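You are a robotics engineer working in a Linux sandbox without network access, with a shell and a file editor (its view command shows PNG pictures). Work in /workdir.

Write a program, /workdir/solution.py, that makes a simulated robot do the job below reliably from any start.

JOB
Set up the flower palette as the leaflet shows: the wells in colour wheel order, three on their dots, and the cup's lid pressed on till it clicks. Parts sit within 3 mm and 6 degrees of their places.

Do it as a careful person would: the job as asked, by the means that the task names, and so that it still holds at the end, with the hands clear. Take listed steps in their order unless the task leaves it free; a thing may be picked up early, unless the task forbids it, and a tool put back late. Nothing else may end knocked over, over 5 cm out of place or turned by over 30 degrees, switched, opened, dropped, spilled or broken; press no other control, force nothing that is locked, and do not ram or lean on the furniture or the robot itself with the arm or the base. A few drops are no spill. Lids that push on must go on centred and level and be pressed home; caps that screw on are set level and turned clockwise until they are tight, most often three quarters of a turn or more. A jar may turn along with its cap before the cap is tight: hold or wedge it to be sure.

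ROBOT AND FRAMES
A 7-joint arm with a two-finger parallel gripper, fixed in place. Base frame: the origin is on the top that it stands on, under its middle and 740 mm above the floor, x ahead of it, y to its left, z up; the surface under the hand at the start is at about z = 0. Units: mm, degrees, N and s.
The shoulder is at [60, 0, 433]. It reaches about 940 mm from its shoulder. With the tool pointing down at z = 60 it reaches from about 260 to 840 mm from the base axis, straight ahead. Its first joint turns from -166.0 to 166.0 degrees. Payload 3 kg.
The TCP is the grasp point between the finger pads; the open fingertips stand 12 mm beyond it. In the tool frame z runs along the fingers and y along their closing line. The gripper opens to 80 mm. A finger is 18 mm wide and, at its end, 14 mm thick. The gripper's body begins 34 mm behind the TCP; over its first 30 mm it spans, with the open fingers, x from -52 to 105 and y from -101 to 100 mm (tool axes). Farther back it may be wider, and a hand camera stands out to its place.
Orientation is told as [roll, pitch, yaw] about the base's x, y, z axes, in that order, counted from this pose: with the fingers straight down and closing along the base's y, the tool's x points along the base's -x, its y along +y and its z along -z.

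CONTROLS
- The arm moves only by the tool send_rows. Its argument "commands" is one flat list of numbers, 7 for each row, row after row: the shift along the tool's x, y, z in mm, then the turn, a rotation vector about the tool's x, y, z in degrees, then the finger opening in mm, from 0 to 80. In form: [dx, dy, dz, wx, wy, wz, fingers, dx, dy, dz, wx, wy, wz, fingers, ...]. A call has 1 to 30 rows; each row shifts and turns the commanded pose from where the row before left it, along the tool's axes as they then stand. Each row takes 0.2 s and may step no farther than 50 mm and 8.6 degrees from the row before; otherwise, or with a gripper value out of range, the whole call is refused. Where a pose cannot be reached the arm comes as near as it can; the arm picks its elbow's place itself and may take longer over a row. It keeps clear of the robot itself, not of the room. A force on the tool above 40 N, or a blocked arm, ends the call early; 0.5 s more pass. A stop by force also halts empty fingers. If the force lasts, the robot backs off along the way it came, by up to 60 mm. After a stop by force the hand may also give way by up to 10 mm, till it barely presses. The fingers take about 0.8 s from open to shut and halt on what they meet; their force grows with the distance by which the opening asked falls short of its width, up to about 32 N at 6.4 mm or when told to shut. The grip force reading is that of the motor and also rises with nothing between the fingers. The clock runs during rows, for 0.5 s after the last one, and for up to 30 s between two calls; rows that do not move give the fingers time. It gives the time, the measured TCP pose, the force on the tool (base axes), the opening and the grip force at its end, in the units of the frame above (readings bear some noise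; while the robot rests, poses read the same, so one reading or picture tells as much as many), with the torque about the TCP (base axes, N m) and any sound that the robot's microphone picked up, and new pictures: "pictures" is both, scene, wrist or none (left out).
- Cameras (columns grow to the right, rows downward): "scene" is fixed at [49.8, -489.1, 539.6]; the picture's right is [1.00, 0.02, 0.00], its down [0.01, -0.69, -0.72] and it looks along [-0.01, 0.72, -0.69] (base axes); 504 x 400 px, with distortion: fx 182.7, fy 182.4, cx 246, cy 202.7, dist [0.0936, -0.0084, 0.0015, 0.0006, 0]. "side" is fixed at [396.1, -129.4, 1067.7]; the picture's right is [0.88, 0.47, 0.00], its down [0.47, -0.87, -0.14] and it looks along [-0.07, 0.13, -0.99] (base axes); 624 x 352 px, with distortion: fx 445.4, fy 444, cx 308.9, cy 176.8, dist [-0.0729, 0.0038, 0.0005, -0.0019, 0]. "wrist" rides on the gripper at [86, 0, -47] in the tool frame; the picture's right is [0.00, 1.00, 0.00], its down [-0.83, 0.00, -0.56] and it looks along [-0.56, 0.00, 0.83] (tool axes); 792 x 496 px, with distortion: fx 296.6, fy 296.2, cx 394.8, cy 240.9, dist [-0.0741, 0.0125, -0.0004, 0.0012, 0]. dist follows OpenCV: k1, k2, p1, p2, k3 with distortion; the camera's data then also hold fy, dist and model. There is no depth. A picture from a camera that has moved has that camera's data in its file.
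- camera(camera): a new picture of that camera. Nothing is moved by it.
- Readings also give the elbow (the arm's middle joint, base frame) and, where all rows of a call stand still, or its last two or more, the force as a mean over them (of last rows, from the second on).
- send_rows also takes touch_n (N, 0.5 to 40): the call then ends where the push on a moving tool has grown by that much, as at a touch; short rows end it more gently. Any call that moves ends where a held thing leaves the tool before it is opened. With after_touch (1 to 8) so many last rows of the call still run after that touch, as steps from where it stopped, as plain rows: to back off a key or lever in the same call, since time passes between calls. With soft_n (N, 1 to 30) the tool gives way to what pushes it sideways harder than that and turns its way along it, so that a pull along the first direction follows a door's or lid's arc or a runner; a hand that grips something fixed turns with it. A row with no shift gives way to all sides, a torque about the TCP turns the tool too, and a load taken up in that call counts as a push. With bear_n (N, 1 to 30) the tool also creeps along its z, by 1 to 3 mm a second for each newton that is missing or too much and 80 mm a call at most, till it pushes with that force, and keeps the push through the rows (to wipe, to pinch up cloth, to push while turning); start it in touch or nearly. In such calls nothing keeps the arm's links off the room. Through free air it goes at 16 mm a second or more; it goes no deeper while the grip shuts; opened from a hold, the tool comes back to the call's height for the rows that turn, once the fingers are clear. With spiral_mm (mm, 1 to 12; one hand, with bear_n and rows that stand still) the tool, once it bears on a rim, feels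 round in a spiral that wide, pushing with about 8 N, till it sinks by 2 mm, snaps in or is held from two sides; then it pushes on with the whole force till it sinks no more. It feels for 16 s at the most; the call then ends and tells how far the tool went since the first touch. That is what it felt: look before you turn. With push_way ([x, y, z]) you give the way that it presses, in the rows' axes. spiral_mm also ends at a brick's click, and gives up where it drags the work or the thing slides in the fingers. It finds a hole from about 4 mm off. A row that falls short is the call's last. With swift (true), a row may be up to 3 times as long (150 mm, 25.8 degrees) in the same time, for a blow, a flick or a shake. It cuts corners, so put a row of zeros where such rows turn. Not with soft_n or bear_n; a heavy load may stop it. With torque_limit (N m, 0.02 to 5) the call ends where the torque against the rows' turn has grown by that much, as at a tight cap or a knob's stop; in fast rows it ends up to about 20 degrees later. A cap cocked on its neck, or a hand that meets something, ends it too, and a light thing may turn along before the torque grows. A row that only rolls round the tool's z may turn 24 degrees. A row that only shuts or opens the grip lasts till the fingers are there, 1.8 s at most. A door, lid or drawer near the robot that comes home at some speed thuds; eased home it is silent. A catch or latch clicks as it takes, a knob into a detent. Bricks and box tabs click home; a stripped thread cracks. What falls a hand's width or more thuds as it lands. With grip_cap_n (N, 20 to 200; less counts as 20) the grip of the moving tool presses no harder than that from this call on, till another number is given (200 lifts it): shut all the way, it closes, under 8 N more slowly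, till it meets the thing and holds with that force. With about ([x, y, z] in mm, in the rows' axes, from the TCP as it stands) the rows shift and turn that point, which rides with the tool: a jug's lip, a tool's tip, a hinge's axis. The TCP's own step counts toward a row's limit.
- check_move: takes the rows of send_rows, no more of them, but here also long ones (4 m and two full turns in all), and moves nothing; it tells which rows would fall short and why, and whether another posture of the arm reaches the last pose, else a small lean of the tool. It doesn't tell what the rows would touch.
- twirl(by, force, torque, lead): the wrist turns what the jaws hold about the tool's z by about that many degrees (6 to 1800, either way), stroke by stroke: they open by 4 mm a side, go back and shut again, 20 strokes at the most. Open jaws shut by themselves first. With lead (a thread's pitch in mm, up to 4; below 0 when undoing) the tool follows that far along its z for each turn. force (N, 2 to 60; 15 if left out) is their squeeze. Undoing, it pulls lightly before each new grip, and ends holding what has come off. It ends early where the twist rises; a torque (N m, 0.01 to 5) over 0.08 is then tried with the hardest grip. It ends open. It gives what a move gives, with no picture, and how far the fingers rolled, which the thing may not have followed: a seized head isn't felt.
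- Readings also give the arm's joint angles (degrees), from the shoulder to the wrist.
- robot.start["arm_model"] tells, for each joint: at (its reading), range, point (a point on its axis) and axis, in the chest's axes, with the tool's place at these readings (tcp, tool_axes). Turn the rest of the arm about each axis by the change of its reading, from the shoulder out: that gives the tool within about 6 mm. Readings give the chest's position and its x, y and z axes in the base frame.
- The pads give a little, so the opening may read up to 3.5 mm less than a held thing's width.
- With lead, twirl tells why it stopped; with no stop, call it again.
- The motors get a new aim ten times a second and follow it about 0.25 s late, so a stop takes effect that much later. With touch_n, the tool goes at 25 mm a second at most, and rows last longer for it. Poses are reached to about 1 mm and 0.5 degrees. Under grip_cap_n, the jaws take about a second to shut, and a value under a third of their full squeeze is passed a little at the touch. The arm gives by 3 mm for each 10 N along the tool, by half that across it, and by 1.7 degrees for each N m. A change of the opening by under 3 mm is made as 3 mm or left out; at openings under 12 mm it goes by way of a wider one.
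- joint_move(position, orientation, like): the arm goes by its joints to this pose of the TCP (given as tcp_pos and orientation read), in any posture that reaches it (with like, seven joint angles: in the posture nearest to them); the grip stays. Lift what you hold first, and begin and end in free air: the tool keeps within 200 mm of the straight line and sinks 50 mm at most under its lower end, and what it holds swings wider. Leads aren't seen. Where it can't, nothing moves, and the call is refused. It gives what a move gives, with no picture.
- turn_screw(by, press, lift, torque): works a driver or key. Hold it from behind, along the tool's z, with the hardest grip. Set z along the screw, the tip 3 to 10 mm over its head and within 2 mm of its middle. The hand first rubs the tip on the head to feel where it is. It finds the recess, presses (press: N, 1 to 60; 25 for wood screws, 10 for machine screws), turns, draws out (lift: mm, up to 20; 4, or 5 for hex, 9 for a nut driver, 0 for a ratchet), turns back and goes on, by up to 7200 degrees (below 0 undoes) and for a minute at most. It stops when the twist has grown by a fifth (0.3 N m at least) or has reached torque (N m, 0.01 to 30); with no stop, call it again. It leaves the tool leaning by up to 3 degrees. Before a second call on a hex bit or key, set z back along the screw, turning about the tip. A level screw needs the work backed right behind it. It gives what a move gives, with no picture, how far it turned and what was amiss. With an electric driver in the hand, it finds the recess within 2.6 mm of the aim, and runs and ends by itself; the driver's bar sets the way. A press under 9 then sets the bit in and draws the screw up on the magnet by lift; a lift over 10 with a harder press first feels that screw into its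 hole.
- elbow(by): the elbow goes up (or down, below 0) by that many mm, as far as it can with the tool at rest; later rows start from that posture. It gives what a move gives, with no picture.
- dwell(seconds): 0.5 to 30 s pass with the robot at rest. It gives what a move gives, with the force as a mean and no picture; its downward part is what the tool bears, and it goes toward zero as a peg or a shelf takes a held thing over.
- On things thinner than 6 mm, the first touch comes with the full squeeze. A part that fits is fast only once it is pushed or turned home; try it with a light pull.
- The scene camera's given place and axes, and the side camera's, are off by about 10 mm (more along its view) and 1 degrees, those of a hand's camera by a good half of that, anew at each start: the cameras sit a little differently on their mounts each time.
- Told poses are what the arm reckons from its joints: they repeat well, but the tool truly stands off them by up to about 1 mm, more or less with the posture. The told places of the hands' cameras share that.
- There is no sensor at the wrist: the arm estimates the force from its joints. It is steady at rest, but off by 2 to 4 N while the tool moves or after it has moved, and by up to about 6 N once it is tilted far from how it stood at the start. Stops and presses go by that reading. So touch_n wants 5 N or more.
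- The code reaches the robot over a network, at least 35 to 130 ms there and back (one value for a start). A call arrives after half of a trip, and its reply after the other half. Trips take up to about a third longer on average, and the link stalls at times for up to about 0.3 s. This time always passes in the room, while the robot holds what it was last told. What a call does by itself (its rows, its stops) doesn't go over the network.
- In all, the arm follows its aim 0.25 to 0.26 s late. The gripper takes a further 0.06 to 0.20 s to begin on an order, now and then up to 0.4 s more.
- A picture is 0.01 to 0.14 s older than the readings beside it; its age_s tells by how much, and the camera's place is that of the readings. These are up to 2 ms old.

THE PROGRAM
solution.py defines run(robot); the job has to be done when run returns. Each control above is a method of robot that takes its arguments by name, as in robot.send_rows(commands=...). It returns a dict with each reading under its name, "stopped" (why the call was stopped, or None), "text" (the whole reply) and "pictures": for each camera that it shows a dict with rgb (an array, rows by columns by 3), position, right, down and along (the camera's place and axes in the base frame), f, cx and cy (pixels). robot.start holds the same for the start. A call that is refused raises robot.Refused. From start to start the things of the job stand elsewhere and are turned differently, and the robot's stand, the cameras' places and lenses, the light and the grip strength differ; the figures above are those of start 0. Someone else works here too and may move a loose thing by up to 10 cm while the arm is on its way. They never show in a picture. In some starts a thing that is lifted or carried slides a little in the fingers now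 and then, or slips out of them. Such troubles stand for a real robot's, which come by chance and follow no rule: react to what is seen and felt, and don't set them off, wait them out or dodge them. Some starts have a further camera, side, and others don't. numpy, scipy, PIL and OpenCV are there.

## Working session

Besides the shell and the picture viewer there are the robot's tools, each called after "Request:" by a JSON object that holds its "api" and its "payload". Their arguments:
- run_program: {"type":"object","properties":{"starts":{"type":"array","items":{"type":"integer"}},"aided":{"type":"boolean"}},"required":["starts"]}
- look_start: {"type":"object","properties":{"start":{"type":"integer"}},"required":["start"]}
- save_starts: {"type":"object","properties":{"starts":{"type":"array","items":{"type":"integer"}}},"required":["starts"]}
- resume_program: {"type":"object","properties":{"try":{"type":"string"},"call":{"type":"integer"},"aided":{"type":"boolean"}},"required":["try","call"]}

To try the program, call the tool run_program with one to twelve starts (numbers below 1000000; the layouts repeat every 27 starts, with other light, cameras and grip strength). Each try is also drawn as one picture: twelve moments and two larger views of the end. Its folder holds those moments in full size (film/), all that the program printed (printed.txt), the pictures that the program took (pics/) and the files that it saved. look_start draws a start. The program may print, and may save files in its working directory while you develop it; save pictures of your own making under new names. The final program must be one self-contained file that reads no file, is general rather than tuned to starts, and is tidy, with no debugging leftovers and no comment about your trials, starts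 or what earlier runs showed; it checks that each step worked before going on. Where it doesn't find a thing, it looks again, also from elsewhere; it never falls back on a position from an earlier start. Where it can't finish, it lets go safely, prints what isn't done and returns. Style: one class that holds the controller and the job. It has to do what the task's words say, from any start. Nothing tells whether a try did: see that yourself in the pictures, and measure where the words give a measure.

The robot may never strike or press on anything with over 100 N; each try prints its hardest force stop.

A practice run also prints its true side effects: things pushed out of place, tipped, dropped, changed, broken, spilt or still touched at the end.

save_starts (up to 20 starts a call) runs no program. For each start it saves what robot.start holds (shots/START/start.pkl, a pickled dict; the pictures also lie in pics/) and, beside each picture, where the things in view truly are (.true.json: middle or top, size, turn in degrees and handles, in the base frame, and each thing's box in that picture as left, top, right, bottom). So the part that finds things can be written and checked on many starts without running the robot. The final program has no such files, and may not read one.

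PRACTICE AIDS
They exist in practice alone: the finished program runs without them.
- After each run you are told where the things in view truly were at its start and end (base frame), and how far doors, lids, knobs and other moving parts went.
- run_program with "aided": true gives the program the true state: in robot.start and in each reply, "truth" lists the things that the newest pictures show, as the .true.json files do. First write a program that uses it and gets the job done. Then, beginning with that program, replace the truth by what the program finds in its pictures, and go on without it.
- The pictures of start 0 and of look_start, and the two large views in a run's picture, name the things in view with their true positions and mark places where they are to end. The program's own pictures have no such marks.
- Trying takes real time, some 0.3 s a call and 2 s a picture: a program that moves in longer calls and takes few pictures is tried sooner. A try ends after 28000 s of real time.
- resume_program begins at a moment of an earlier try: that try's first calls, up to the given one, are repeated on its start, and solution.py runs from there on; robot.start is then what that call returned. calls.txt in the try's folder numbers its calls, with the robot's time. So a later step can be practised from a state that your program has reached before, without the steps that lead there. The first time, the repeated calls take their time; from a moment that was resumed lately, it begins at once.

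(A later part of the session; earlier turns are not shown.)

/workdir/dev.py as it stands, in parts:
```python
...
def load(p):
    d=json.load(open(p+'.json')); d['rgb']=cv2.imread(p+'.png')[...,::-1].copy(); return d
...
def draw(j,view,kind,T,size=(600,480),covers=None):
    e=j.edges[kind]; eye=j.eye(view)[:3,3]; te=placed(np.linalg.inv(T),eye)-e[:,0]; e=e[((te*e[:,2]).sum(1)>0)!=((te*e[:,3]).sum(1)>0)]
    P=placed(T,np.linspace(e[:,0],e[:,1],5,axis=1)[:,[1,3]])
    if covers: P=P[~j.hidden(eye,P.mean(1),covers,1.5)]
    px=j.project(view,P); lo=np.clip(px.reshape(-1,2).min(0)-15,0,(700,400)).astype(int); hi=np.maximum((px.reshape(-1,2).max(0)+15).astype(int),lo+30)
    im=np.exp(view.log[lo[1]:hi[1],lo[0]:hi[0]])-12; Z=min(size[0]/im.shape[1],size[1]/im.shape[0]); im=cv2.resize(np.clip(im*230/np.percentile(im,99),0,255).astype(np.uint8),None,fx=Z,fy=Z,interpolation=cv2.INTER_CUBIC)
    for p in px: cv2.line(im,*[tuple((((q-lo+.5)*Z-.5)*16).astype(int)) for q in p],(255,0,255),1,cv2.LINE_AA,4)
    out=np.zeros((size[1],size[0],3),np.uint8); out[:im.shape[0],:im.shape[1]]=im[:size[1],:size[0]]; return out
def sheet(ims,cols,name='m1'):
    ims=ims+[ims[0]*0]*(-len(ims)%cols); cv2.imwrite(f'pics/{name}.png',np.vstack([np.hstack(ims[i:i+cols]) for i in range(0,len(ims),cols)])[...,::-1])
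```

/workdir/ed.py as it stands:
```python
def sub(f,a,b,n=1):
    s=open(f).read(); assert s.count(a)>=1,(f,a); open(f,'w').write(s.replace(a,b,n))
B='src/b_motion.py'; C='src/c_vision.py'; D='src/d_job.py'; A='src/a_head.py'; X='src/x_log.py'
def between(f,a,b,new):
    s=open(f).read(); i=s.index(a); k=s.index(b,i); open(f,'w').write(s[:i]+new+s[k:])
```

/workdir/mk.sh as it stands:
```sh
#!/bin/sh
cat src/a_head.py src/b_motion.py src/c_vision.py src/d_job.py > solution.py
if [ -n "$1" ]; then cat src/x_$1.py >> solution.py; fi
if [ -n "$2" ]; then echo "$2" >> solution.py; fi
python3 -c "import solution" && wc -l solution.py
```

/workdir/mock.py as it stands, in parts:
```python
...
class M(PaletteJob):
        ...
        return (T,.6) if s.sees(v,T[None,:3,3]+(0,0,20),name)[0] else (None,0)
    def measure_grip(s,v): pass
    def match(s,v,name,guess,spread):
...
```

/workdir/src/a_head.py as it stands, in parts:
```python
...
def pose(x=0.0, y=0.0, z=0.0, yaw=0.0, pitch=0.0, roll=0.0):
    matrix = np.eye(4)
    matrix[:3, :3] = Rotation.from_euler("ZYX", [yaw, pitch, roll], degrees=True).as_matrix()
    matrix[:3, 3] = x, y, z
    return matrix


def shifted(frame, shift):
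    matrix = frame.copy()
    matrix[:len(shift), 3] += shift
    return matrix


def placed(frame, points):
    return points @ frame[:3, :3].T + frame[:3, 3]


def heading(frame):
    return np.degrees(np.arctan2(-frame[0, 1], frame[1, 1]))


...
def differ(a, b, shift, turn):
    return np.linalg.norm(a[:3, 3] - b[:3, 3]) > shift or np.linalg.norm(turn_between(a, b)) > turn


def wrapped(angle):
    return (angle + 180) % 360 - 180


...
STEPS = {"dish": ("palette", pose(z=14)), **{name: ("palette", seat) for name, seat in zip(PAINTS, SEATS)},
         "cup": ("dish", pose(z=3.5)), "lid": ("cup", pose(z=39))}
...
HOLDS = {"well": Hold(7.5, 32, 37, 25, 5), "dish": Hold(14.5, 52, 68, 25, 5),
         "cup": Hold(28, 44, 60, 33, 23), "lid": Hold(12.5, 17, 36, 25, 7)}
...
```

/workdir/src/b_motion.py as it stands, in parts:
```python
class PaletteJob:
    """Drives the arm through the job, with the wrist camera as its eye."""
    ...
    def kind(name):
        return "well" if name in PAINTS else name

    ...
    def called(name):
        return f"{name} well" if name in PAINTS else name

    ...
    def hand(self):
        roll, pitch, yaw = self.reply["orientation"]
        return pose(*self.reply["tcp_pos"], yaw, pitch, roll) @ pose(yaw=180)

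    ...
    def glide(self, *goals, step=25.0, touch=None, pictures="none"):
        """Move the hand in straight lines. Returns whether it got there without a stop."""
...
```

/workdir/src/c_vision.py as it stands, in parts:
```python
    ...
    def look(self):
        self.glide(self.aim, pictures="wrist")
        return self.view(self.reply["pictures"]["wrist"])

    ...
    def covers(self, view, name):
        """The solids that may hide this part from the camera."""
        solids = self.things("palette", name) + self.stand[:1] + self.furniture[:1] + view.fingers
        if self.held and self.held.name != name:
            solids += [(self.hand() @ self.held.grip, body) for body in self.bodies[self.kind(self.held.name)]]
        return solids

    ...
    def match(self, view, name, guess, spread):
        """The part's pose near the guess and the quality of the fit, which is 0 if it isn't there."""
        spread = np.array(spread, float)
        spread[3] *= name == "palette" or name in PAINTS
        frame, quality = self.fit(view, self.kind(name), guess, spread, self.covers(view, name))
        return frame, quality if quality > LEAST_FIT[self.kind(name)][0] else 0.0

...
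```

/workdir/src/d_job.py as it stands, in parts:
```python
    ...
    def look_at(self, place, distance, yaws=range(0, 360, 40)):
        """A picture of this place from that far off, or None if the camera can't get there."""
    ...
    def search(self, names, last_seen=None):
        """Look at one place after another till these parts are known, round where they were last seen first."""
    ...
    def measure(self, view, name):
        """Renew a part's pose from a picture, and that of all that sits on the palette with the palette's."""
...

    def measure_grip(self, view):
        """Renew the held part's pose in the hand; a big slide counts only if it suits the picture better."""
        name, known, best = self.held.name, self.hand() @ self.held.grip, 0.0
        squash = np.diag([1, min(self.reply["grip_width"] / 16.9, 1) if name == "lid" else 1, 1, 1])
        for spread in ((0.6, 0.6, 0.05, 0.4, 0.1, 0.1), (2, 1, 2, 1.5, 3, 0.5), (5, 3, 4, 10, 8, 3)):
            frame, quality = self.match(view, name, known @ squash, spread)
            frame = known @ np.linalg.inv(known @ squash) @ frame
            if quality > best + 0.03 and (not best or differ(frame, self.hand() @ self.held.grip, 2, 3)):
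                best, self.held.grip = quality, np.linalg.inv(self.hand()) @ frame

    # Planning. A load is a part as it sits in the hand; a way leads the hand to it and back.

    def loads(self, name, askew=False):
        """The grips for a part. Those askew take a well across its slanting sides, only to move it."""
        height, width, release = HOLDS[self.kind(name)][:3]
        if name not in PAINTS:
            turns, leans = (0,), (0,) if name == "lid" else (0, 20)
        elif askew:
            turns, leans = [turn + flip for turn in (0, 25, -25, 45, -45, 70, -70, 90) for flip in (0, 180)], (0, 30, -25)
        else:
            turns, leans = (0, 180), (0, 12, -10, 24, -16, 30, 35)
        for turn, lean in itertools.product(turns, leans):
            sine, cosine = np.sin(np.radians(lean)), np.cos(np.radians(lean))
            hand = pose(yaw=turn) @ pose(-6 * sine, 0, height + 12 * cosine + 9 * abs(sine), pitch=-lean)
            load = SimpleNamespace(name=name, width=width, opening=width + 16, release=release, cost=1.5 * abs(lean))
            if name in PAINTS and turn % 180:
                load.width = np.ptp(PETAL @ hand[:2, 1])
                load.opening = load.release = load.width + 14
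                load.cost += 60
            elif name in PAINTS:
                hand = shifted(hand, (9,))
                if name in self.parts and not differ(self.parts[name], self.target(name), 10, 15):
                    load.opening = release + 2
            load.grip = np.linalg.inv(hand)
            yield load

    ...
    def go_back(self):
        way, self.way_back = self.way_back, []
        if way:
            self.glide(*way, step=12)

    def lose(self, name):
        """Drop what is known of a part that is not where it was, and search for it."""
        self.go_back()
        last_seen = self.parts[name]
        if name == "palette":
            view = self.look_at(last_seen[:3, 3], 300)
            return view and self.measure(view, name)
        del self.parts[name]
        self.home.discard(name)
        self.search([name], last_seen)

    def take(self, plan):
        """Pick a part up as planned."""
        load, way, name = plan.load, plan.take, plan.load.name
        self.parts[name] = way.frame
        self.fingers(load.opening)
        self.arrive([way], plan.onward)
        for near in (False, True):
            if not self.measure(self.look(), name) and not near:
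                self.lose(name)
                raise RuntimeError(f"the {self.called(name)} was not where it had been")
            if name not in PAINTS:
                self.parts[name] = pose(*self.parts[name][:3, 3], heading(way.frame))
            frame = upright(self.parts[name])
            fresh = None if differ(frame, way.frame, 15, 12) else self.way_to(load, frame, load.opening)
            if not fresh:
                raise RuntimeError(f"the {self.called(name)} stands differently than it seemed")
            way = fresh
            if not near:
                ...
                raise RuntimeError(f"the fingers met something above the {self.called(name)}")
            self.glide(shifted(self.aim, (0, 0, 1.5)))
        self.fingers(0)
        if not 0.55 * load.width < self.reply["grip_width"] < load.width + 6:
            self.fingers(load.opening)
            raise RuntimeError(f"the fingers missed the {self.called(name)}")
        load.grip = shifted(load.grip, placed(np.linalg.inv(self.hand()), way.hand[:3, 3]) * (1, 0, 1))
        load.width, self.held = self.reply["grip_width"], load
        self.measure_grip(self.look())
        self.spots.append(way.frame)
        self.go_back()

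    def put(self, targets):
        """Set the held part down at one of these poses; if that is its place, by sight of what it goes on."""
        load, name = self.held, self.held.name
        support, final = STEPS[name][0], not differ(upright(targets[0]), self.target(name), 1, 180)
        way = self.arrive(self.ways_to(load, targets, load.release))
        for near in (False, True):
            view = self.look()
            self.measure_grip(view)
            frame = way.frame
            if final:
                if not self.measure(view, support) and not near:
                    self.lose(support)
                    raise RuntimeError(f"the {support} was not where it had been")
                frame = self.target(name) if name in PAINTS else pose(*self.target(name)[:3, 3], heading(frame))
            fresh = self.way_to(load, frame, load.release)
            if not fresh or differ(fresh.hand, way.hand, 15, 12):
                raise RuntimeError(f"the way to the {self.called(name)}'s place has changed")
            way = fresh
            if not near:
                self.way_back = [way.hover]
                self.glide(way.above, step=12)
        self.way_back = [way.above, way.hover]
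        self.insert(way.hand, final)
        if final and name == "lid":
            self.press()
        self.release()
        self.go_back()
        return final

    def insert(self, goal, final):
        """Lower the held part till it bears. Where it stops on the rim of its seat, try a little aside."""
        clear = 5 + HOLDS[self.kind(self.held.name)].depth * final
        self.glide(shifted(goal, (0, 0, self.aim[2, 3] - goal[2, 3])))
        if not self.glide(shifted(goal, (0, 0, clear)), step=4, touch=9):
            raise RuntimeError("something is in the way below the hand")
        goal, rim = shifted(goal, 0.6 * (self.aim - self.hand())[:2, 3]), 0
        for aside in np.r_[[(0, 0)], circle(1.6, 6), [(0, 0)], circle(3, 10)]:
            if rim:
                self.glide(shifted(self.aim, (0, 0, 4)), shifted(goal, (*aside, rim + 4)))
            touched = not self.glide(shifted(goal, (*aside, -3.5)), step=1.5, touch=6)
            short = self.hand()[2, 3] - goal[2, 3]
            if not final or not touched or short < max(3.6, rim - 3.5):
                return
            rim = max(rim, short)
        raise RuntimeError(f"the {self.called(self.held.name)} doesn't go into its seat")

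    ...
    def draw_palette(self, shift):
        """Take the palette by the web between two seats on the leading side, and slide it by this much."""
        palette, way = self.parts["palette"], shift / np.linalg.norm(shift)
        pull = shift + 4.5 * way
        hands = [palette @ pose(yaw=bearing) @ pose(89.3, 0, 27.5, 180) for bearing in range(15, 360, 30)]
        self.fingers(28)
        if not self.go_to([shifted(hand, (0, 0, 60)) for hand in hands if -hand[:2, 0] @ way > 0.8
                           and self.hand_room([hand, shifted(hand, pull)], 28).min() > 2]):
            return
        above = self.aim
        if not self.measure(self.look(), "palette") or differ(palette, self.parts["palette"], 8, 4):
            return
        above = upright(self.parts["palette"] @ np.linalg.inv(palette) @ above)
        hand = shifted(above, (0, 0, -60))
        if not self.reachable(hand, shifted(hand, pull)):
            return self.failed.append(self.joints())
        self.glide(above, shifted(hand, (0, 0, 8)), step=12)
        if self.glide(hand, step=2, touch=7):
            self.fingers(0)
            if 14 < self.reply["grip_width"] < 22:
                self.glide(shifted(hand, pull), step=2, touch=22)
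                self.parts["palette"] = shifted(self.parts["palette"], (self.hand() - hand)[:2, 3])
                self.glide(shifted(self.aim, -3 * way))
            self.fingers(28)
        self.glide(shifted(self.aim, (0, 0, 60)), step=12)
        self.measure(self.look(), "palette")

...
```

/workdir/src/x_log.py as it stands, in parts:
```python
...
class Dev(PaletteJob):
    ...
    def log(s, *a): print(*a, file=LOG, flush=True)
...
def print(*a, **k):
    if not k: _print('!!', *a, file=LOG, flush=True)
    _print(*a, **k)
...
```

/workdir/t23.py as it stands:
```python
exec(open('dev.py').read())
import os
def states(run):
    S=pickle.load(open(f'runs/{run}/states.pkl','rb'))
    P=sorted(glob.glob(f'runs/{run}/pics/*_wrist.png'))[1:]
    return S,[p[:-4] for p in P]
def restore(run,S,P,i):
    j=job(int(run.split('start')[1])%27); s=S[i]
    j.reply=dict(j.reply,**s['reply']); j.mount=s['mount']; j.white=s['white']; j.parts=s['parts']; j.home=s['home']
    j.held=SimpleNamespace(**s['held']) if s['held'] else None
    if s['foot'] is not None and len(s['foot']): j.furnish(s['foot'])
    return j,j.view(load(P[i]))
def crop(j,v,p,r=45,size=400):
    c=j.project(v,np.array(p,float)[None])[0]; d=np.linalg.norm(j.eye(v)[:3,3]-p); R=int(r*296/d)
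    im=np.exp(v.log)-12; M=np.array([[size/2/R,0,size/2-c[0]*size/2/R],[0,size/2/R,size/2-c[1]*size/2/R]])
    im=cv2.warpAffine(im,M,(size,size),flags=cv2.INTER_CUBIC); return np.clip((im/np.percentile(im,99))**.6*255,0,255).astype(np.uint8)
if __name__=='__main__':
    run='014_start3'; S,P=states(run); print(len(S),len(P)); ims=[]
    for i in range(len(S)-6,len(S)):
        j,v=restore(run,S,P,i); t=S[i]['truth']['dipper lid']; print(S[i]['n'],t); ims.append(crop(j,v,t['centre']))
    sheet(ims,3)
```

```bash
cd /workdir; cat > src/x_push.py <<'E'

def run(robot):
    j=PaletteJob(robot); j.opening=0.0
    def truth():
        j.look(); t=[x for x in j.reply.get('truth') or [] if 'palette' in x['name']][0]; print('  pal',t['centre'],t['yaw'],t['tilt'],t['foot_top_z'])
    d=np.array([1,-1])/2**.5
    for i in range(11):
        ok=j.glide(shifted(j.aim,3*d),step=1.6,touch=22); r=j.reply
        print(i,r['tcp_pos'],r['orientation'],r['wrist_force'],r['wrist_torque'],r['grip_width'],(r['stopped'] or '')[:70])
        if i%3==2: truth()
E
./mk.sh push; grep -A16 '^PLAN plum \[9.0 -0.0 19.5 180' runs/024_start12/log.txt | head -0; awk '/PLAN plum/{n++} n==3' runs/024_start12/log.txt | head -75 | cut -c1-170 | sed 's/q \[[^]]*\]//' | grep -v ' j t'
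```

```text
1224 solution.py
PLAN plum [9.0 -0.0 19.5 180.0 0.0 0.0] cost 312  0.3s
  211 s t273.4 [185.1 -266.5 81.1] F [0 1 -2] w48.3    
  216 s t278.8 [197.9 -265.5 76.1] F [-1 0 -0] w48.3  {'pictures': 'wrist'}  
    match plum q0.67 d [0.4 -1.1 0.6 1.6 -0.1 -0.5] tilt 0 err [0.2 -0.7 0.1 -0.1]
  217 s t280.0 [197.7 -266.7 48.8] F [-1 1 -1] w48.3    
  218 s t280.7 [197.8 -266.4 48.8] F [-1 1 -1] w48.3  {'pictures': 'wrist'}  
    match plum q0.56 d [0.1 0.3 0.4 0.3 -0.3 -0.2] tilt 0 err [0.4 -0.4 0.5 0.3]
  219 s t281.6 [197.8 -266.5 48.8] F [-1 2 -0] w48.3    
  220 s t283.5 [198.0 -266.3 24.0] F [-1 2 -1] w48.3  {'touch_n': 7}  
  221 s t285.2 [197.9 -266.3 24.0] F [-1 2 -1] w31.1    
  222 s t285.9 [197.9 -266.3 24.0] F [-1 2 -1] w31.1  {'pictures': 'wrist'}  
    match plum q0.44 d [-0.1 0.5 0.1 0.2 -0.1 0.0] tilt 0 err [0.3 -0.0 0.5 -0.4]
    match plum q0.51 d [-0.7 0.4 0.6 0.4 -1.4 0.3] tilt 0 err [-0.2 0.0 1.1 -0.2]
    match plum q0.49 d [-0.8 0.4 0.8 0.3 -0.5 -0.4] tilt 0 err [-0.4 -0.0 1.3 -0.3]
    grip [8.9 -0.6 19.5 179.8 -0.1 0.0] true-in-hand [9.2 -0.5 -10.0] tilt 0
  223 s t287.8 [197.9 -265.9 76.8] F [-1 1 -1] w30.5    
225 joint_move REFUSED [263 -150 81] [-14 28 -5 154 125 3 -41] it found no way there; nothing moved
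  231 s t297.6 [262.0 -36.2 86.9] F [0 2 -1] w30.5  {'pictures': 'wrist'}  
    match plum q0.00 d [-0.6 0.9 -0.0 -0.0 -0.0 -0.0] tilt 14 err [-0.1 -1.8 20.4 -0.1]
    match plum q0.00 d [3.2 -1.6 -2.0 -0.9 -6.8 0.2] tilt 14 err [-3.3 1.5 18.4 -1.0]
    match plum q0.00 d [2.2 0.8 -6.9 -0.4 5.9 -4.9] tilt 14 err [-2.8 -1.0 13.5 -0.0]
    grip [8.9 -0.6 19.5 179.8 -0.1 0.0] true-in-hand [9.2 0.3 -22.9] tilt 14
    match palette q0.45 d [-0.4 0.2 -0.3 0.3 -0.5 -0.0] tilt 0 err [0.7 -0.1 0.1 -0.0]
  232 s t298.9 [261.8 -36.6 57.7] F [-1 1 -2] w30.5    
  233 s t299.6 [261.7 -36.6 57.8] F [-1 1 -2] w30.5  {'pictures': 'wrist'}  
    match plum q0.00 d [-0.7 1.2 -0.0 -0.0 0.0 -0.0] tilt 14 err [-0.4 -2.4 19.3 -0.1]
    match plum q0.00 d [2.7 -1.3 -3.0 0.2 -0.9 -0.1] tilt 14 err [-3.1 0.7 16.3 0.2]
    match plum q0.00 d [3.5 1.6 -6.6 2.3 5.2 -3.9] tilt 14 err [-4.6 -1.9 12.7 2.6]
    grip [8.9 -0.6 19.5 179.8 -0.1 0.0] true-in-hand [9.4 0.8 -22.8] tilt 14
    match palette q0.35 d [0.8 0.2 1.4 -0.2 -0.7 0.3] tilt 0 err [1.5 -0.5 1.4 -0.2]
    goal [262.3 -36.4 33.6]
  234 s t300.6 [261.8 -36.5 57.8] F [-1 1 -3] w30.5    
  235 s t302.1 [260.3 -36.6 50.1] F [-5 0 -1] w30.8  {'touch_n': 9} stopped in row 4: touch 
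INSERT plum [-1.9 -0.6 16.5 -0.0 0.0 0.0]
!! A step didn't work: something is in the way below the hand.
  236 s t303.4 [262.9 -36.4 86.3] F [0 1 -2] w30.8    
  242 s t310.9 [575.5 136.2 76.5] F [-1 0 -2] w30.8  {'pictures': 'wrist'}  
    match plum q0.00 d [0.3 -1.2 -0.0 -0.1 -0.0 -0.1] tilt 5 err [1.3 -3.0 14.0 0.1]
    match plum q0.00 d [3.1 2.0 1.7 -1.6 0.2 0.3] tilt 5 err [5.6 -3.6 15.8 -1.3]
    match plum q0.00 d [7.5 -0.0 -2.5 -17.1 1.6 -2.8] tilt 5 err [6.3 -8.4 11.5 -16.8]
    grip [8.9 -0.6 19.5 179.8 -0.1 0.0] true-in-hand [11.8 0.2 -21.5] tilt 5
  243 s t312.2 [575.8 136.4 49.0] F [-1 1 -2] w30.8    
  244 s t312.9 [575.7 136.3 48.8] F [-1 1 -2] w30.8  {'pictures': 'wrist'}  
    match plum q0.00 d [-1.0 0.1 -0.0 0.0 0.0 -0.0] tilt 5 err [1.9 -1.1 14.3 0.3]
    match plum q0.00 d [-0.2 0.5 1.8 -0.8 0.8 0.7] tilt 5 err [2.7 -1.5 16.2 -0.5]
    match plum q0.00 d [-1.0 0.7 -5.4 -3.8 3.6 -4.7] tilt 5 err [2.4 -0.8 8.9 -3.2]
    grip [8.9 -0.6 19.5 179.8 -0.1 0.0] true-in-hand [11.8 0.4 -20.8] tilt 5
    goal [575.7 136.3 23.8]
  245 s t313.8 [575.7 136.3 48.8] F [-1 1 -2] w30.8    
  246 s t315.7 [576.2 135.8 34.4] F [-1 1 -0] w30.8  {'touch_n': 9} stopped in row 6: touch 
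INSERT plum [-0.7 -0.2 10.6 -0.0 0.0 0.0]
!! A step didn't work: something is in the way below the hand.
  247 s t317.2 [575.5 136.5 76.1] F [-0 2 -0] w30.8    
  250 s t319.2 [575.7 136.4 76.4] F [-0 2 -0] w30.8  {'pictures': 'wrist'}  
    match plum q0.00 d [-0.3 -0.3 -0.0 0.2 -0.0 0.0] tilt 1 err [2.9 -2.8 10.9 0.4]
    match plum q0.00 d [2.8 -0.4 4.1 -0.6 2.4 0.5] tilt 1 err [4.5 -5.4 15.0 -0.5]
    match plum q0.00 d [-1.3 0.0 2.0 9.5 -7.8 0.3] tilt 1 err [2.6 -1.8 12.9 9.7]
    grip [8.9 -0.6 19.5 179.8 -0.1 0.0] true-in-hand [13.1 0.7 -20.4] tilt 1
  251 s t320.4 [575.2 136.2 48.6] F [0 1 -0] w30.8    
  252 s t321.2 [575.3 136.3 48.9] F [0 1 -0] w30.8  {'pictures': 'wrist'}  
    match plum q0.00 d [-0.5 -1.3 -0.0 -0.3 -0.0 0.0] tilt 1 err [1.5 -3.3 11.4 -0.1]
    match plum q0.33 d [-4.9 0.2 -3.6 -0.2 -4.8 0.2] tilt 1 err [0.4 1.2 7.8 -0.1]
```

Request:
{"api": "resume_program", "payload": {"try": "024_start19", "call": 21, "aided": true}}

```text
start 19: the program ran to its end; ended at 50 s after 14 calls; force stops 2, the hardest at 46 N; side effects: fp base is still touched; picture: runs/025_start19/film.png
truly, at the start (base frame, mm): palette base middle [220.0, -194.0, 10.0], turned -133.0 degrees; yellow well middle [428.0, 3.0, 14.0], turned -147.0 degrees; amber well middle [-84.0, -325.0, 14.0], turned -131.0 degrees; orange well middle [277.0, 147.0, 10.0], turned -81.0 degrees; red well middle [436.0, -110.0, 14.0], turned -136.0 degrees; rose well middle [480.0, 56.0, 14.0], turned -124.0 degrees; plum well middle [541.0, -5.0, 14.0], turned -137.0 degrees; violet well middle [-132.0, -381.0, 14.0], turned -121.0 degrees; ultramarine well middle [419.0, 117.0, 14.0], turned -138.0 degrees; sky blue well middle [375.0, -49.0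, 14.0], turned -126.0 degrees; teal well middle [-35.0, -269.0, 14.0], turned -135.0 degrees; green well middle [315.0, 12.0, 14.0], turned -127.0 degrees; lime well middle [489.0, -57.0, 14.0], turned -140.0 degrees; round mixing dish middle [50.0, -371.0, 17.0], turned 49.0 degrees; dipper cup middle [-58.0, -434.0, 27.0], turned 49.0 degrees; dipper lid middle [5.0, -488.0, 17.0], turned 49.0 degrees
truly, at the end (base frame, mm): palette base middle [237.0, -210.0, 10.0], turned -134.0 degrees; yellow well middle [428.0, 3.0, 14.0], turned -147.0 degrees; amber well middle [-84.0, -325.0, 14.0], turned -131.0 degrees; orange well middle [277.0, 147.0, 10.0], turned -81.0 degrees; red well middle [436.0, -110.0, 14.0], turned -136.0 degrees; rose well middle [480.0, 56.0, 14.0], turned -124.0 degrees; plum well middle [541.0, -5.0, 14.0], turned -137.0 degrees; violet well middle [-132.0, -381.0, 14.0], turned -121.0 degrees; ultramarine well middle [419.0, 117.0, 14.0], turned -138.0 degrees; sky blue well middle [375.0, -49.0, 14.0], turned -126.0 degrees; teal well middle [-35.0, -269.0, 14.0], turned -135.0 degrees; green well middle [315.0, 12.0, 14.0], turned -127.0 degrees; lime well middle [489.0, -57.0, 14.0], turned -140.0 degrees; round mixing dish middle [50.0, -371.0, 17.0], turned 49.0 degrees; dipper cup middle [-58.0, -434.0, 27.0], turned 49.0 degrees; dipper lid middle [5.0, -488.0, 17.0], turned 49.0 degrees
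0 [299.9, -234.7, 27.1] [0.2, 0.3, -27.5] [-2.2, 7.2, 2.5] [-0.26, -0.09, 0.05] 17.8 
1 [300.5, -236.4, 27.1] [0.3, 0.5, -27.7] [-5.8, 9.1, 3.0] [-0.27, -0.02, -0.04] 17.9 
2 [301.7, -238.6, 26.8] [0.1, 0.5, -28.1] [-0.9, 1.8, 1.0] [0.04, -0.15, -0.11] 17.8 stopped in row 2: the force on the tool passed its limit at 40 N (the 
  pal [223.0, -196.0, 10.0] -133.0 0 [0.0, 19.0]
3 [301.7, -238.5, 26.8] [0.1, 0.7, -28.1] [-4.8, 5.4, 2.4] [0.1, -0.13, -0.1] 17.8 
4 [301.9, -238.9, 26.8] [0.1, 1.0, -28.1] [-8.5, 8.0, 3.5] [-0.42, -0.05, -0.07] 17.8 
5 [304.6, -240.9, 27.1] [0.1, 1.0, -28.2] [-10.3, 7.4, 7.0] [-0.11, -0.13, -0.14] 17.8 
  pal [226.0, -199.0, 10.0] -133.0 0 [0.0, 19.0]
6 [306.3, -243.2, 27.0] [0.1, 1.1, -28.4] [-11.0, 8.7, 7.9] [0.08, -0.13, -0.22] 17.8 
7 [308.6, -245.6, 27.1] [0.1, 1.0, -28.4] [-9.5, 6.1, 5.0] [-0.57, 0.08, -0.33] 17.8 
8 [310.3, -247.3, 26.9] [0.1, 1.1, -28.4] [-9.0, 7.9, 5.2] [0.22, -0.13, -0.21] 17.8 
  pal [232.0, -205.0, 10.0] -134.0 0 [0.0, 19.0]
9 [312.9, -249.3, 26.9] [0.1, 1.0, -28.4] [-9.8, 7.4, 3.5] [0.23, -0.14, -0.2] 17.8 
10 [316.1, -252.6, 26.9] [0.1, 0.8, -28.5] [0.2, -0.9, -0.5] [0.14, -0.23, -0.15] 17.8 stopped in row 2: the force on the tool passed its limit at 46 N (the
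```

```bash
cd /workdir; python3 - <<'E'
import glob,re,numpy as np
for f in sorted(glob.glob('runs/02[04]_*/log.txt')):
    L=open(f).read().split('\n'); Q={}; big=[]
    for i,l in enumerate(L):
        if l.startswith('    grip'):
            name=re.match(r'    match (.*) q',L[i-1])[1]; q=max(float(re.search(r' q(\S+)',x)[1]) for x in L[i-3:i])
            Q.setdefault('well' if name not in('dish','cup','lid') else name,[]).append(q)
    P=[float(m[1]) for m in re.finditer(r'match palette q(\S+)','\n'.join(L))]
    if Q: print(f[5:-8],{k:'%.2f/%.2f z%d'%(min([x for x in v if x] or [0]),np.median(v),sum(x==0 for x in v)) for k,v in Q.items()},'pal %.2f/%.2f z%d'%(min(x for x in P if x),np.median(P),sum(x==0 for x in P)))
E
grep -h -B3 'stands differently' runs/024_start12/log.txt runs/024_start5/log.txt | grep -v ' s t' | cut -c1-130
```

```text
020_start10 {'dish': '0.61/0.68 z0', 'well': '0.52/0.62 z3', 'cup': '0.70/0.77 z0', 'lid': '0.65/0.66 z0'} pal 0.40/0.57 z0
020_start11 {'dish': '0.58/0.61 z0', 'well': '0.46/0.55 z0', 'cup': '0.60/0.63 z0', 'lid': '0.64/0.65 z0'} pal 0.36/0.54 z0
020_start2 {'dish': '0.54/0.66 z0', 'well': '0.50/0.56 z0', 'cup': '0.66/0.66 z0', 'lid': '0.53/0.58 z0'} pal 0.35/0.54 z0
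020_start6 {'dish': '0.54/0.62 z0', 'well': '0.46/0.54 z3', 'cup': '0.66/0.67 z0', 'lid': '0.63/0.64 z0'} pal 0.36/0.47 z0
020_start7 {'dish': '0.58/0.64 z0', 'well': '0.44/0.56 z0', 'cup': '0.62/0.64 z0', 'lid': '0.60/0.61 z0'} pal 0.33/0.46 z0
020_start9 {'dish': '0.57/0.65 z0', 'well': '0.48/0.56 z0', 'cup': '0.64/0.70 z0', 'lid': '0.62/0.64 z0'} pal 0.34/0.46 z0
024_start10 {'dish': '0.60/0.72 z0', 'well': '0.42/0.60 z3', 'cup': '0.70/0.75 z0', 'lid': '0.60/0.65 z0'} pal 0.44/0.60 z0
024_start12 {'dish': '0.55/0.64 z0', 'well': '0.33/0.52 z9', 'cup': '0.61/0.67 z0', 'lid': '0.61/0.65 z0'} pal 0.35/0.49 z0
024_start13 {'dish': '0.51/0.51 z0', 'well': '0.42/0.57 z1', 'cup': '0.68/0.69 z0', 'lid': '0.64/0.64 z0'} pal 0.40/0.50 z0
024_start14 {'dish': '0.57/0.65 z0', 'well': '0.48/0.57 z0', 'cup': '0.70/0.70 z0', 'lid': '0.65/0.67 z0'} pal 0.39/0.52 z0
024_start15 {'dish': '0.51/0.59 z0', 'well': '0.43/0.54 z0', 'cup': '0.58/0.62 z0', 'lid': '0.55/0.60 z0'} pal 0.35/0.47 z0
024_start19 {'dish': '0.62/0.69 z0', 'well': '0.54/0.64 z0', 'cup': '0.70/0.72 z0', 'lid': '0.65/0.67 z0'} pal 0.42/0.54 z0
024_start4 {'dish': '0.53/0.61 z0', 'well': '0.41/0.53 z0', 'cup': '0.60/0.63 z0', 'lid': '0.58/0.60 z0'} pal 0.33/0.47 z0
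024_start5 {'dish': '0.45/0.57 z0', 'well': '0.43/0.49 z0', 'cup': '0.57/0.59 z0', 'lid': '0.64/0.65 z0'} pal 0.34/0.44 z0
    match rose q0.00 d [1.3 -3.3 -0.3 3.9 0.1 0.2] tilt 0 err [13.4 25.9 -0.9 26.3]
    spot rose [610.8 166.7 4.0 -55.6 0.0 0.0] q0.58
!! A step didn't work: the rose well stands differently than it seemed.
--
    match plum q0.00 d [-1.2 5.6 0.5 0.3 -0.2 -0.1] tilt 0 err [34.1 39.1 -1.3 -149.2]
    spot plum [655.2 89.2 4.1 -59.8 -0.0 0.0] q0.73
!! A step didn't work: the plum well stands differently than it seemed.
--
    match ultramarine q0.00 d [3.8 -0.6 0.2 -1.6 -0.1 0.3] tilt 0 err [-0.2 21.5 0.4 11.0]
    spot ultramarine [566.5 231.8 3.8 -60.7 -0.0 0.0] q0.68
!! A step didn't work: the ultramarine well stands differently than it seemed.
--
    match sky blue q0.00 d [5.2 1.0 1.1 1.8 -0.2 0.0] tilt 0 err [45.7 -14.8 0.2 36.8]
    spot sky blue [481.7 103.5 4.0 -60.3 -0.0 0.0] q0.71
!! A step didn't work: the sky blue well stands differently than it seemed.
--
    match lime q0.00 d [1.3 0.8 1.8 0.8 0.1 -0.1] tilt 0 err [46.1 32.0 2.0 15.9]
    spot lime [589.7 50.4 3.9 -63.7 -0.0 0.0] q0.70
!! A step didn't work: the lime well stands differently than it seemed.
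--
    match yellow q0.00 d [1.5 3.5 -3.8 -1.1 0.1 0.1] tilt 0 err [-5.9 -7.6 6.0 0.7]
    spot yellow [570.1 143.6 3.0 -57.3 0.0 -0.0] q0.52
!! A step didn't work: the yellow well stands differently than it seemed.
--
    match lime q0.00 d [1.3 2.4 -1.0 -3.6 -0.0 0.2] tilt 0 err [-8.2 -6.4 10.1 -5.0]
    spot lime [630.7 82.7 2.7 -50.3 -0.0 0.0] q0.62
!! A step didn't work: the lime well stands differently than it seemed.
```

```bash
cd /workdir; cat > src/x_push.py <<'E'

def run(robot):
    j=PaletteJob(robot); j.opening=0.0
    def truth():
        j.look(); t=[x for x in j.reply.get('truth') or [] if 'palette' in x['name']][0]; print('  pal',t['centre'],t['yaw'],t['tilt'],t['foot_top_z'])
    d=np.array([1,-1])/2**.5
    j.glide(shifted(j.aim,(0,0,2.5))); print(j.reply['tcp_pos'],j.reply['wrist_force'])
    for k in (34,-34,34,-34,34):
        ok=j.glide(shifted(j.aim,k*d),step=2,touch=22); r=j.reply
        print(k,r['tcp_pos'],r['orientation'],r['wrist_force'],r['wrist_torque'],r['grip_width'],(r['stopped'] or '')[:70])
        truth()
E
./mk.sh push; python3 - <<'E'
import glob,re
for f in ('020_start10','020_start6','024_start10','024_start13'):
    L=open(f'/workdir/runs/{f}/log.txt').read().split('\n')
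    for i,l in enumerate(L):
        if l.startswith('    grip') and all(' q0.00' in x for x in L[i-3:i]): print(f,L[i-4].split()[0],L[i-3].split()[1],l)
E
```

```text
1225 solution.py
020_start10 224 violet     grip [2.3 -2.3 22.4 135.0 -30.0 0.0] true-in-hand [2.8 1.6 -15.6] tilt 0
020_start10 229 violet     grip [2.3 -2.3 22.4 135.0 -30.0 0.0] true-in-hand [3.0 1.4 -16.1] tilt 0
020_start10 231 violet     grip [2.3 -2.3 22.4 135.0 -30.0 0.0] true-in-hand [2.8 2.1 -15.7] tilt 0
020_start6 202 violet     grip [2.1 -2.1 22.5 135.0 -30.0 0.0] true-in-hand [0.6 1.7 -14.8] tilt 0
020_start6 207 violet     grip [2.1 -2.1 22.5 135.0 -30.0 0.0] true-in-hand [0.3 1.3 -14.7] tilt 0
020_start6 209 violet     grip [2.1 -2.1 22.5 135.0 -30.0 0.0] true-in-hand [0.9 1.8 -15.3] tilt 0
024_start10 236 violet     grip [2.2 -2.2 22.4 135.0 -30.0 0.0] true-in-hand [2.8 1.4 -15.6] tilt 0
024_start10 241 violet     grip [2.2 -2.2 22.4 135.0 -30.0 0.0] true-in-hand [3.2 1.3 -15.9] tilt 0
024_start10 243 violet     grip [2.2 -2.2 22.4 135.0 -30.0 0.0] true-in-hand [2.9 1.2 -15.8] tilt 0
024_start13 68 amber     grip [11.7 -0.0 22.2 180.0 -24.0 0.0] true-in-hand [6.5 -0.4 -15.8] tilt 0
```

Request:
{"api": "resume_program", "payload": {"try": "024_start19", "call": 21, "aided": true}}

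```text
start 19: the program ran to its end; ended at 62 s after 11 calls; force stops 0; side effects: fp base is still touched; picture: runs/026_start19/film.png
truly, at the start (base frame, mm): palette base middle [220.0, -194.0, 10.0], turned -133.0 degrees; yellow well middle [428.0, 3.0, 14.0], turned -147.0 degrees; amber well middle [-84.0, -325.0, 14.0], turned -131.0 degrees; orange well middle [277.0, 147.0, 10.0], turned -81.0 degrees; red well middle [436.0, -110.0, 14.0], turned -136.0 degrees; rose well middle [480.0, 56.0, 14.0], turned -124.0 degrees; plum well middle [541.0, -5.0, 14.0], turned -137.0 degrees; violet well middle [-132.0, -381.0, 14.0], turned -121.0 degrees; ultramarine well middle [419.0, 117.0, 14.0], turned -138.0 degrees; sky blue well middle [375.0, -49.0, 14.0], turned -126.0 degrees; teal well middle [-35.0, -269.0, 14.0], turned -135.0 degrees; green well middle [315.0, 12.0, 14.0], turned -127.0 degrees; lime well middle [489.0, -57.0, 14.0], turned -140.0 degrees; round mixing dish middle [50.0, -371.0, 17.0], turned 49.0 degrees; dipper cup middle [-58.0, -434.0, 27.0], turned 49.0 degrees; dipper lid middle [5.0, -488.0, 17.0], turned 49.0 degrees
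truly, at the end (base frame, mm): palette base middle [242.0, -215.0, 10.0], turned -133.0 degrees; yellow well middle [428.0, 3.0, 14.0], turned -147.0 degrees; amber well middle [-84.0, -325.0, 14.0], turned -131.0 degrees; orange well middle [277.0, 147.0, 10.0], turned -81.0 degrees; red well middle [436.0, -110.0, 14.0], turned -136.0 degrees; rose well middle [480.0, 56.0, 14.0], turned -124.0 degrees; plum well middle [541.0, -5.0, 14.0], turned -137.0 degrees; violet well middle [-132.0, -381.0, 14.0], turned -121.0 degrees; ultramarine well middle [419.0, 117.0, 14.0], turned -138.0 degrees; teal well middle [-35.0, -269.0, 14.0], turned -135.0 degrees; green well middle [315.0, 12.0, 14.0], turned -127.0 degrees; lime well middle [489.0, -57.0, 14.0], turned -140.0 degrees; round mixing dish middle [50.0, -371.0, 17.0], turned 49.0 degrees; dipper cup middle [-58.0, -434.0, 27.0], turned 49.0 degrees; dipper lid middle [5.0, -488.0, 17.0], turned 49.0 degrees; palette leaflet middle [442.0, -340.0, 133.0], turned -135.0 degrees
[299.8, -234.7, 27.5] [1.3, -0.1, -7.9]
34 [321.0, -257.4, 27.4] [0.2, 0.4, -28.0] [-4.6, 6.4, -3.4] [-0.44, -0.04, -0.04] 17.8 
  pal [242.0, -216.0, 10.0] -133.0 0 [0.0, 19.0]
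-34 [301.5, -236.8, 28.3] [0.0, -0.2, -27.2] [2.2, -1.4, -7.1] [-0.15, -0.19, 0.12] 17.8 
  pal [222.0, -197.0, 10.0] -132.0 0 [0.0, 19.0]
34 [320.6, -257.0, 28.1] [0.2, 0.5, -27.9] [-5.8, 7.3, -0.9] [-0.11, 0.14, -0.17] 17.8 
  pal [242.0, -215.0, 10.0] -133.0 0 [0.0, 19.0]
-34 [302.1, -237.2, 28.7] [0.0, -0.3, -27.1] [3.6, -3.1, -4.9] [-0.3, -0.2, 0.17] 17.8 
  pal [223.0, -197.0, 10.0] -132.0 0 [0.0, 19.0]
34 [320.7, -257.4, 28.1] [0.3, 0.5, -28.0] [-5.6, 6.7, -4.0] [-0.4, 0.01, -0.12] 17.8 
  pal [242.0, -215.0, 10.0] -133.0 0 [0.0, 19.0]
```

```bash
cd /workdir; cat > t33.py <<'E'
exec(open('t23.py').read().split("if __name__")[0])
ims=[]
for run,n in (('020_start10',224),('020_start10',229),('024_start13',68),('024_start12',231),('024_start12',242),('024_start12',222)):
    S,P=states(run); i=[s['n'] for s in S].index(n); j,v=restore(run,S,P,i); T=j.hand()@j.held.grip
    t=S[i]['truth'][j.held.name+' well']; print(run,n,T[:3,3].round(1),round(heading(T),1),t['centre'],t['yaw']+90,t['tilt'])
    ims.append(draw(j,v,'well',T,(440,400),j.covers(v,j.held.name)))
sheet(ims,3)
E
python3 t33.py
```

```text
020_start10 224 [ 190.5 -197.8    3.7] 8.9 [184.0, -195.0, 14.0] -8.0 0
020_start10 229 [324.1 -74.5  57.1] 14.9 [317.0, -72.0, 67.0] -3.0 0
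024_start13 68 [ 131.1 -152.8    3.6] -56.3 [131.0, -152.0, 14.0] -56.0 0Traceback (most recent call last):
  File "/workdir/t33.py", line 6, in <module>
    ims.append(draw(j,v,'well',T,(440,400),j.covers(v,j.held.name)))
               ~~~~^^^^^^^^^^^^^^^^^^^^^^^^^^^^^^^^^^^^^^^^^^^^^^^^
  File "<string>", line 17, in draw
    return umr_minimum(a, axis, None, out, keepdims, initial, where)
ValueError: zero-size array to reduction operation minimum which has no identity
```

View /workdir/pics/m1.png

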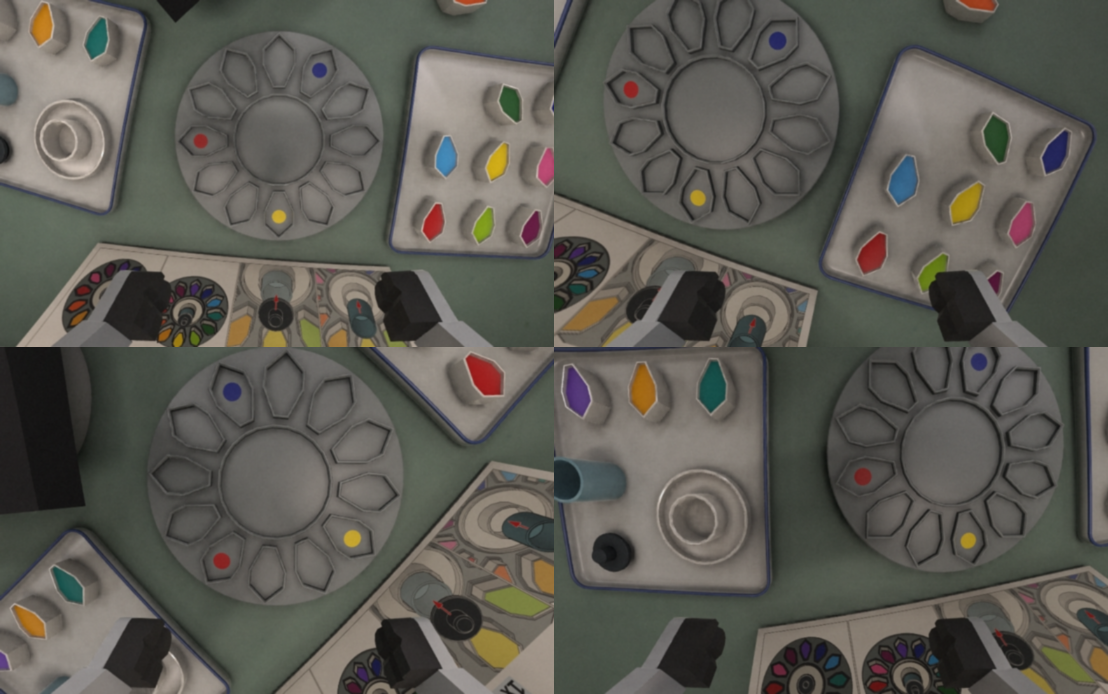

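```bash
cd /workdir; cat > e2.py <<'E'
from ed import *
between(D,'    def measure_grip(','    # Planning.','''    def measure_grip(self, view):
        """Renew the held part's pose in the hand; a big slide counts only if it suits the picture better."""
        name, known, best = self.held.name, self.hand() @ self.held.grip, 0.0
        squash = np.diag([1, min(self.reply["grip_width"] / 16.9, 1) if name == "lid" else 1, 1, 1])
        wide = (5, 3, 4, 10, 8, 3)
        trials = [(pose(), spread) for spread in ((0.6, 0.6, 0.05, 0.4, 0.1, 0.1), (2, 1, 2, 1.5, 3, 0.5), wide)]
        trials += [(pose(z=z, pitch=tilt), (3, 1, 2, 1.5, 4, 1)) for z in (-6, -12) for tilt in (0, 14, -14)]
        trials += [(pose(yaw=yaw), wide) for yaw in (18, -18)]
        for index, (slide, spread) in enumerate(trials):
            if index > 2 and best > 0.45:
                break
            frame, quality = self.match(view, name, known @ slide @ squash, spread)
            frame = known @ slide @ np.linalg.inv(known @ slide @ squash) @ frame
            if quality > best + 0.03 and (not best or differ(frame, self.hand() @ self.held.grip, 2, 3)):
                best, self.held.grip = quality, np.linalg.inv(self.hand()) @ frame
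        self.held.seen = best > 0

''')
between(D,'    def lose(','    def take(','''    def lose(self, name, last_seen):
        """Search for a part that is not where it was, and for all that may have moved along on its tray."""
        self.go_back()
        if name == "palette":
            view = self.look_at(last_seen[:3, 3], 300)
            return view and self.measure(view, name)
        self.home.discard(name)
        lost = [other for other in STEPS if other == name or other in self.parts and other not in self.home
                and not differ(self.parts[other], last_seen, 260, 180) and not (self.held and self.held.name == other)]
        self.parts = {other: frame for other, frame in self.parts.items() if other not in lost}
        self.forget_spots(last_seen, 260)
        self.search(lost, last_seen)

    def forget_spots(self, frame, radius):
        self.spots = [spot for spot in self.spots if differ(spot, frame, radius, 180)] or self.spots

''')
sub(D,'''            if not self.measure(self.look(), name) and not near:
                self.lose(name)
                raise''','''            seen = self.measure(self.look(), name)
            if not (seen or near) or differ(self.parts[name], way.frame, 20, 180):
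                self.lose(name, way.frame)
                raise''')
sub(D,'''        self.measure_grip(self.look())
        self.spots.append(way.frame)
        self.go_back()
''','''        if way.frame[2, 3] < 8:
            self.spots.append(way.frame)
        self.go_back()
        taken = self.hand() @ load.grip
        self.measure_grip(self.look())
        lifted = self.hand() @ load.grip
        if taken[2, 3] - lifted[2, 3] > 5 or lifted[2, 2] < np.cos(np.radians(9)):
            raise RuntimeError(f"the {self.called(name)} has slid in the fingers")
''')
sub(D,'''                if not self.measure(view, support) and not near:
                    self.lose(support)
''','''                if not self.measure(view, support) and not near:
                    self.lose(support, self.parts[support])
''')
sub(D,'''        self.insert(way.hand, final)
''','''        self.forget_spots(way.frame, 10)
        self.insert(way.hand, final)
''')
sub(D,'''        clear = 5 + HOLDS[self.kind(self.held.name)].depth * final
''','''        clear = 5 + HOLDS[self.kind(self.held.name)].depth if final else 5 if self.held.seen else 16
''')
sub(D,'''                self.glide(shifted(hand, pull), step=2, touch=22)
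                self.parts["palette"] = shifted(self.parts["palette"], (self.hand() - hand)[:2, 3])
                self.glide(shifted(self.aim, -3 * way))
''','''                self.glide(shifted(hand, (0, 0, 2.5)))
                self.glide(shifted(self.aim, pull), step=2, touch=22)
                self.parts["palette"] = shifted(self.parts["palette"], (self.hand() - hand)[:2, 3])
                self.glide(shifted(self.aim, (*(-3 * way), -1.5)))
''')
sub(D,"pull = shift + 4.5 * way","pull = shift + 3.5 * way")
sub(D,"pose(89.3, 0, 27.5, 180)","pose(89.3, 0, 27.7, 180)")
sub(D,'"""Take the palette by the web between two seats on the leading side, and slide it by this much."""','"""Take the palette by the web between two seats on the leading side, ease its weight and slide it along."""')
sub(D,"load = SimpleNamespace(name=name, width=width, opening=width + 16, release=release, cost=1.5 * abs(lean))","load = SimpleNamespace(\n                name=name, width=width, opening=width + 16, release=release, cost=1.5 * abs(lean), seen=False)")
sub(X,"for x in L","for x in L") if 0 else None
sub('mock.py',"def measure_grip(s,v): pass","def measure_grip(s,v): s.held.seen=True")
E
python3 e2.py && ./mk.sh log && cat > t33.py <<'E'
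exec(open('t23.py').read().split("if __name__")[0])
for run,ns in (('020_start10',(224,229,231)),('020_start6',(202,207)),('024_start10',(236,241)),('024_start12',(231,233,242,244,250,252))):
  S,P=states(run)
  for n in ns:
    i=[s['n'] for s in S].index(n); j,v=restore(run,S,P,i); t0=time.time(); j.measure_grip(v); T=j.hand()@j.held.grip
    t=S[i]['truth'][j.held.name+' well']; print(run,n,j.held.seen,(placed(T,np.array([0,0,10.]))-t['centre']).round(1),round(wrapped(heading(T)-t['yaw']-90),1),round(np.degrees(np.arccos(T[2,2]))),t['tilt'],'%.1fs'%(time.time()-t0))
E
python3 t33.py; (for n in 10 19; do python3 mock.py $n > /tmp/m$n.txt 2>&1 & done; wait; cat /tmp/m10.txt /tmp/m19.txt)
```

```text
1309 solution.py
020_start10 224 True [ 1.4 -1.  -0.9] -0.0 4 0 0.1s
020_start10 229 True [-0.4 -0.9  7.2] 0.8 4 0 0.1s
020_start10 231 True [ 1.7 -0.2 -0.4] 1.7 4 0 0.1s
020_start6 202 True [ 1.  -0.8  0.7] -0.1 0 0 0.2s
020_start6 207 True [ 2.1 -0.   1.8] -1.0 6 0 0.2s
024_start10 236 True [ 0.8 -1.1 -0.9] 0.3 3 0 0.2s
024_start10 241 True [ 3.  -1.1 -2.7] -0.0 4 0 0.1s
024_start12 231 True [ 2.3 -0.8  2.7] -0.4 8 14 0.1s
024_start12 233 True [ 1.3 -1.1  1.8] 0.1 10 14 0.1s
024_start12 242 True [1.2 0.2 2. ] 0.5 3 5 0.2s
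024_start12 244 True [1.2 0.2 1. ] 0.5 4 5 0.1s
024_start12 250 True [ 2.3 -0.6  0.8] 0.1 1 1 0.1s
024_start12 252 True [ 2.2 -0.6  1.3] 0.2 1 1 0.1s
== 10
The palette is set up.
  t 532 calls 361 pics 136 cpu 16 ['cal6', 'shift13', 'amber:via(180,30)', 'violet:via(135,30)']
== 19
The palette is set up.
  t 509 calls 339 pics 125 cpu 15 ['cal6', 'shift25', 'unreach', 'unreach']
```

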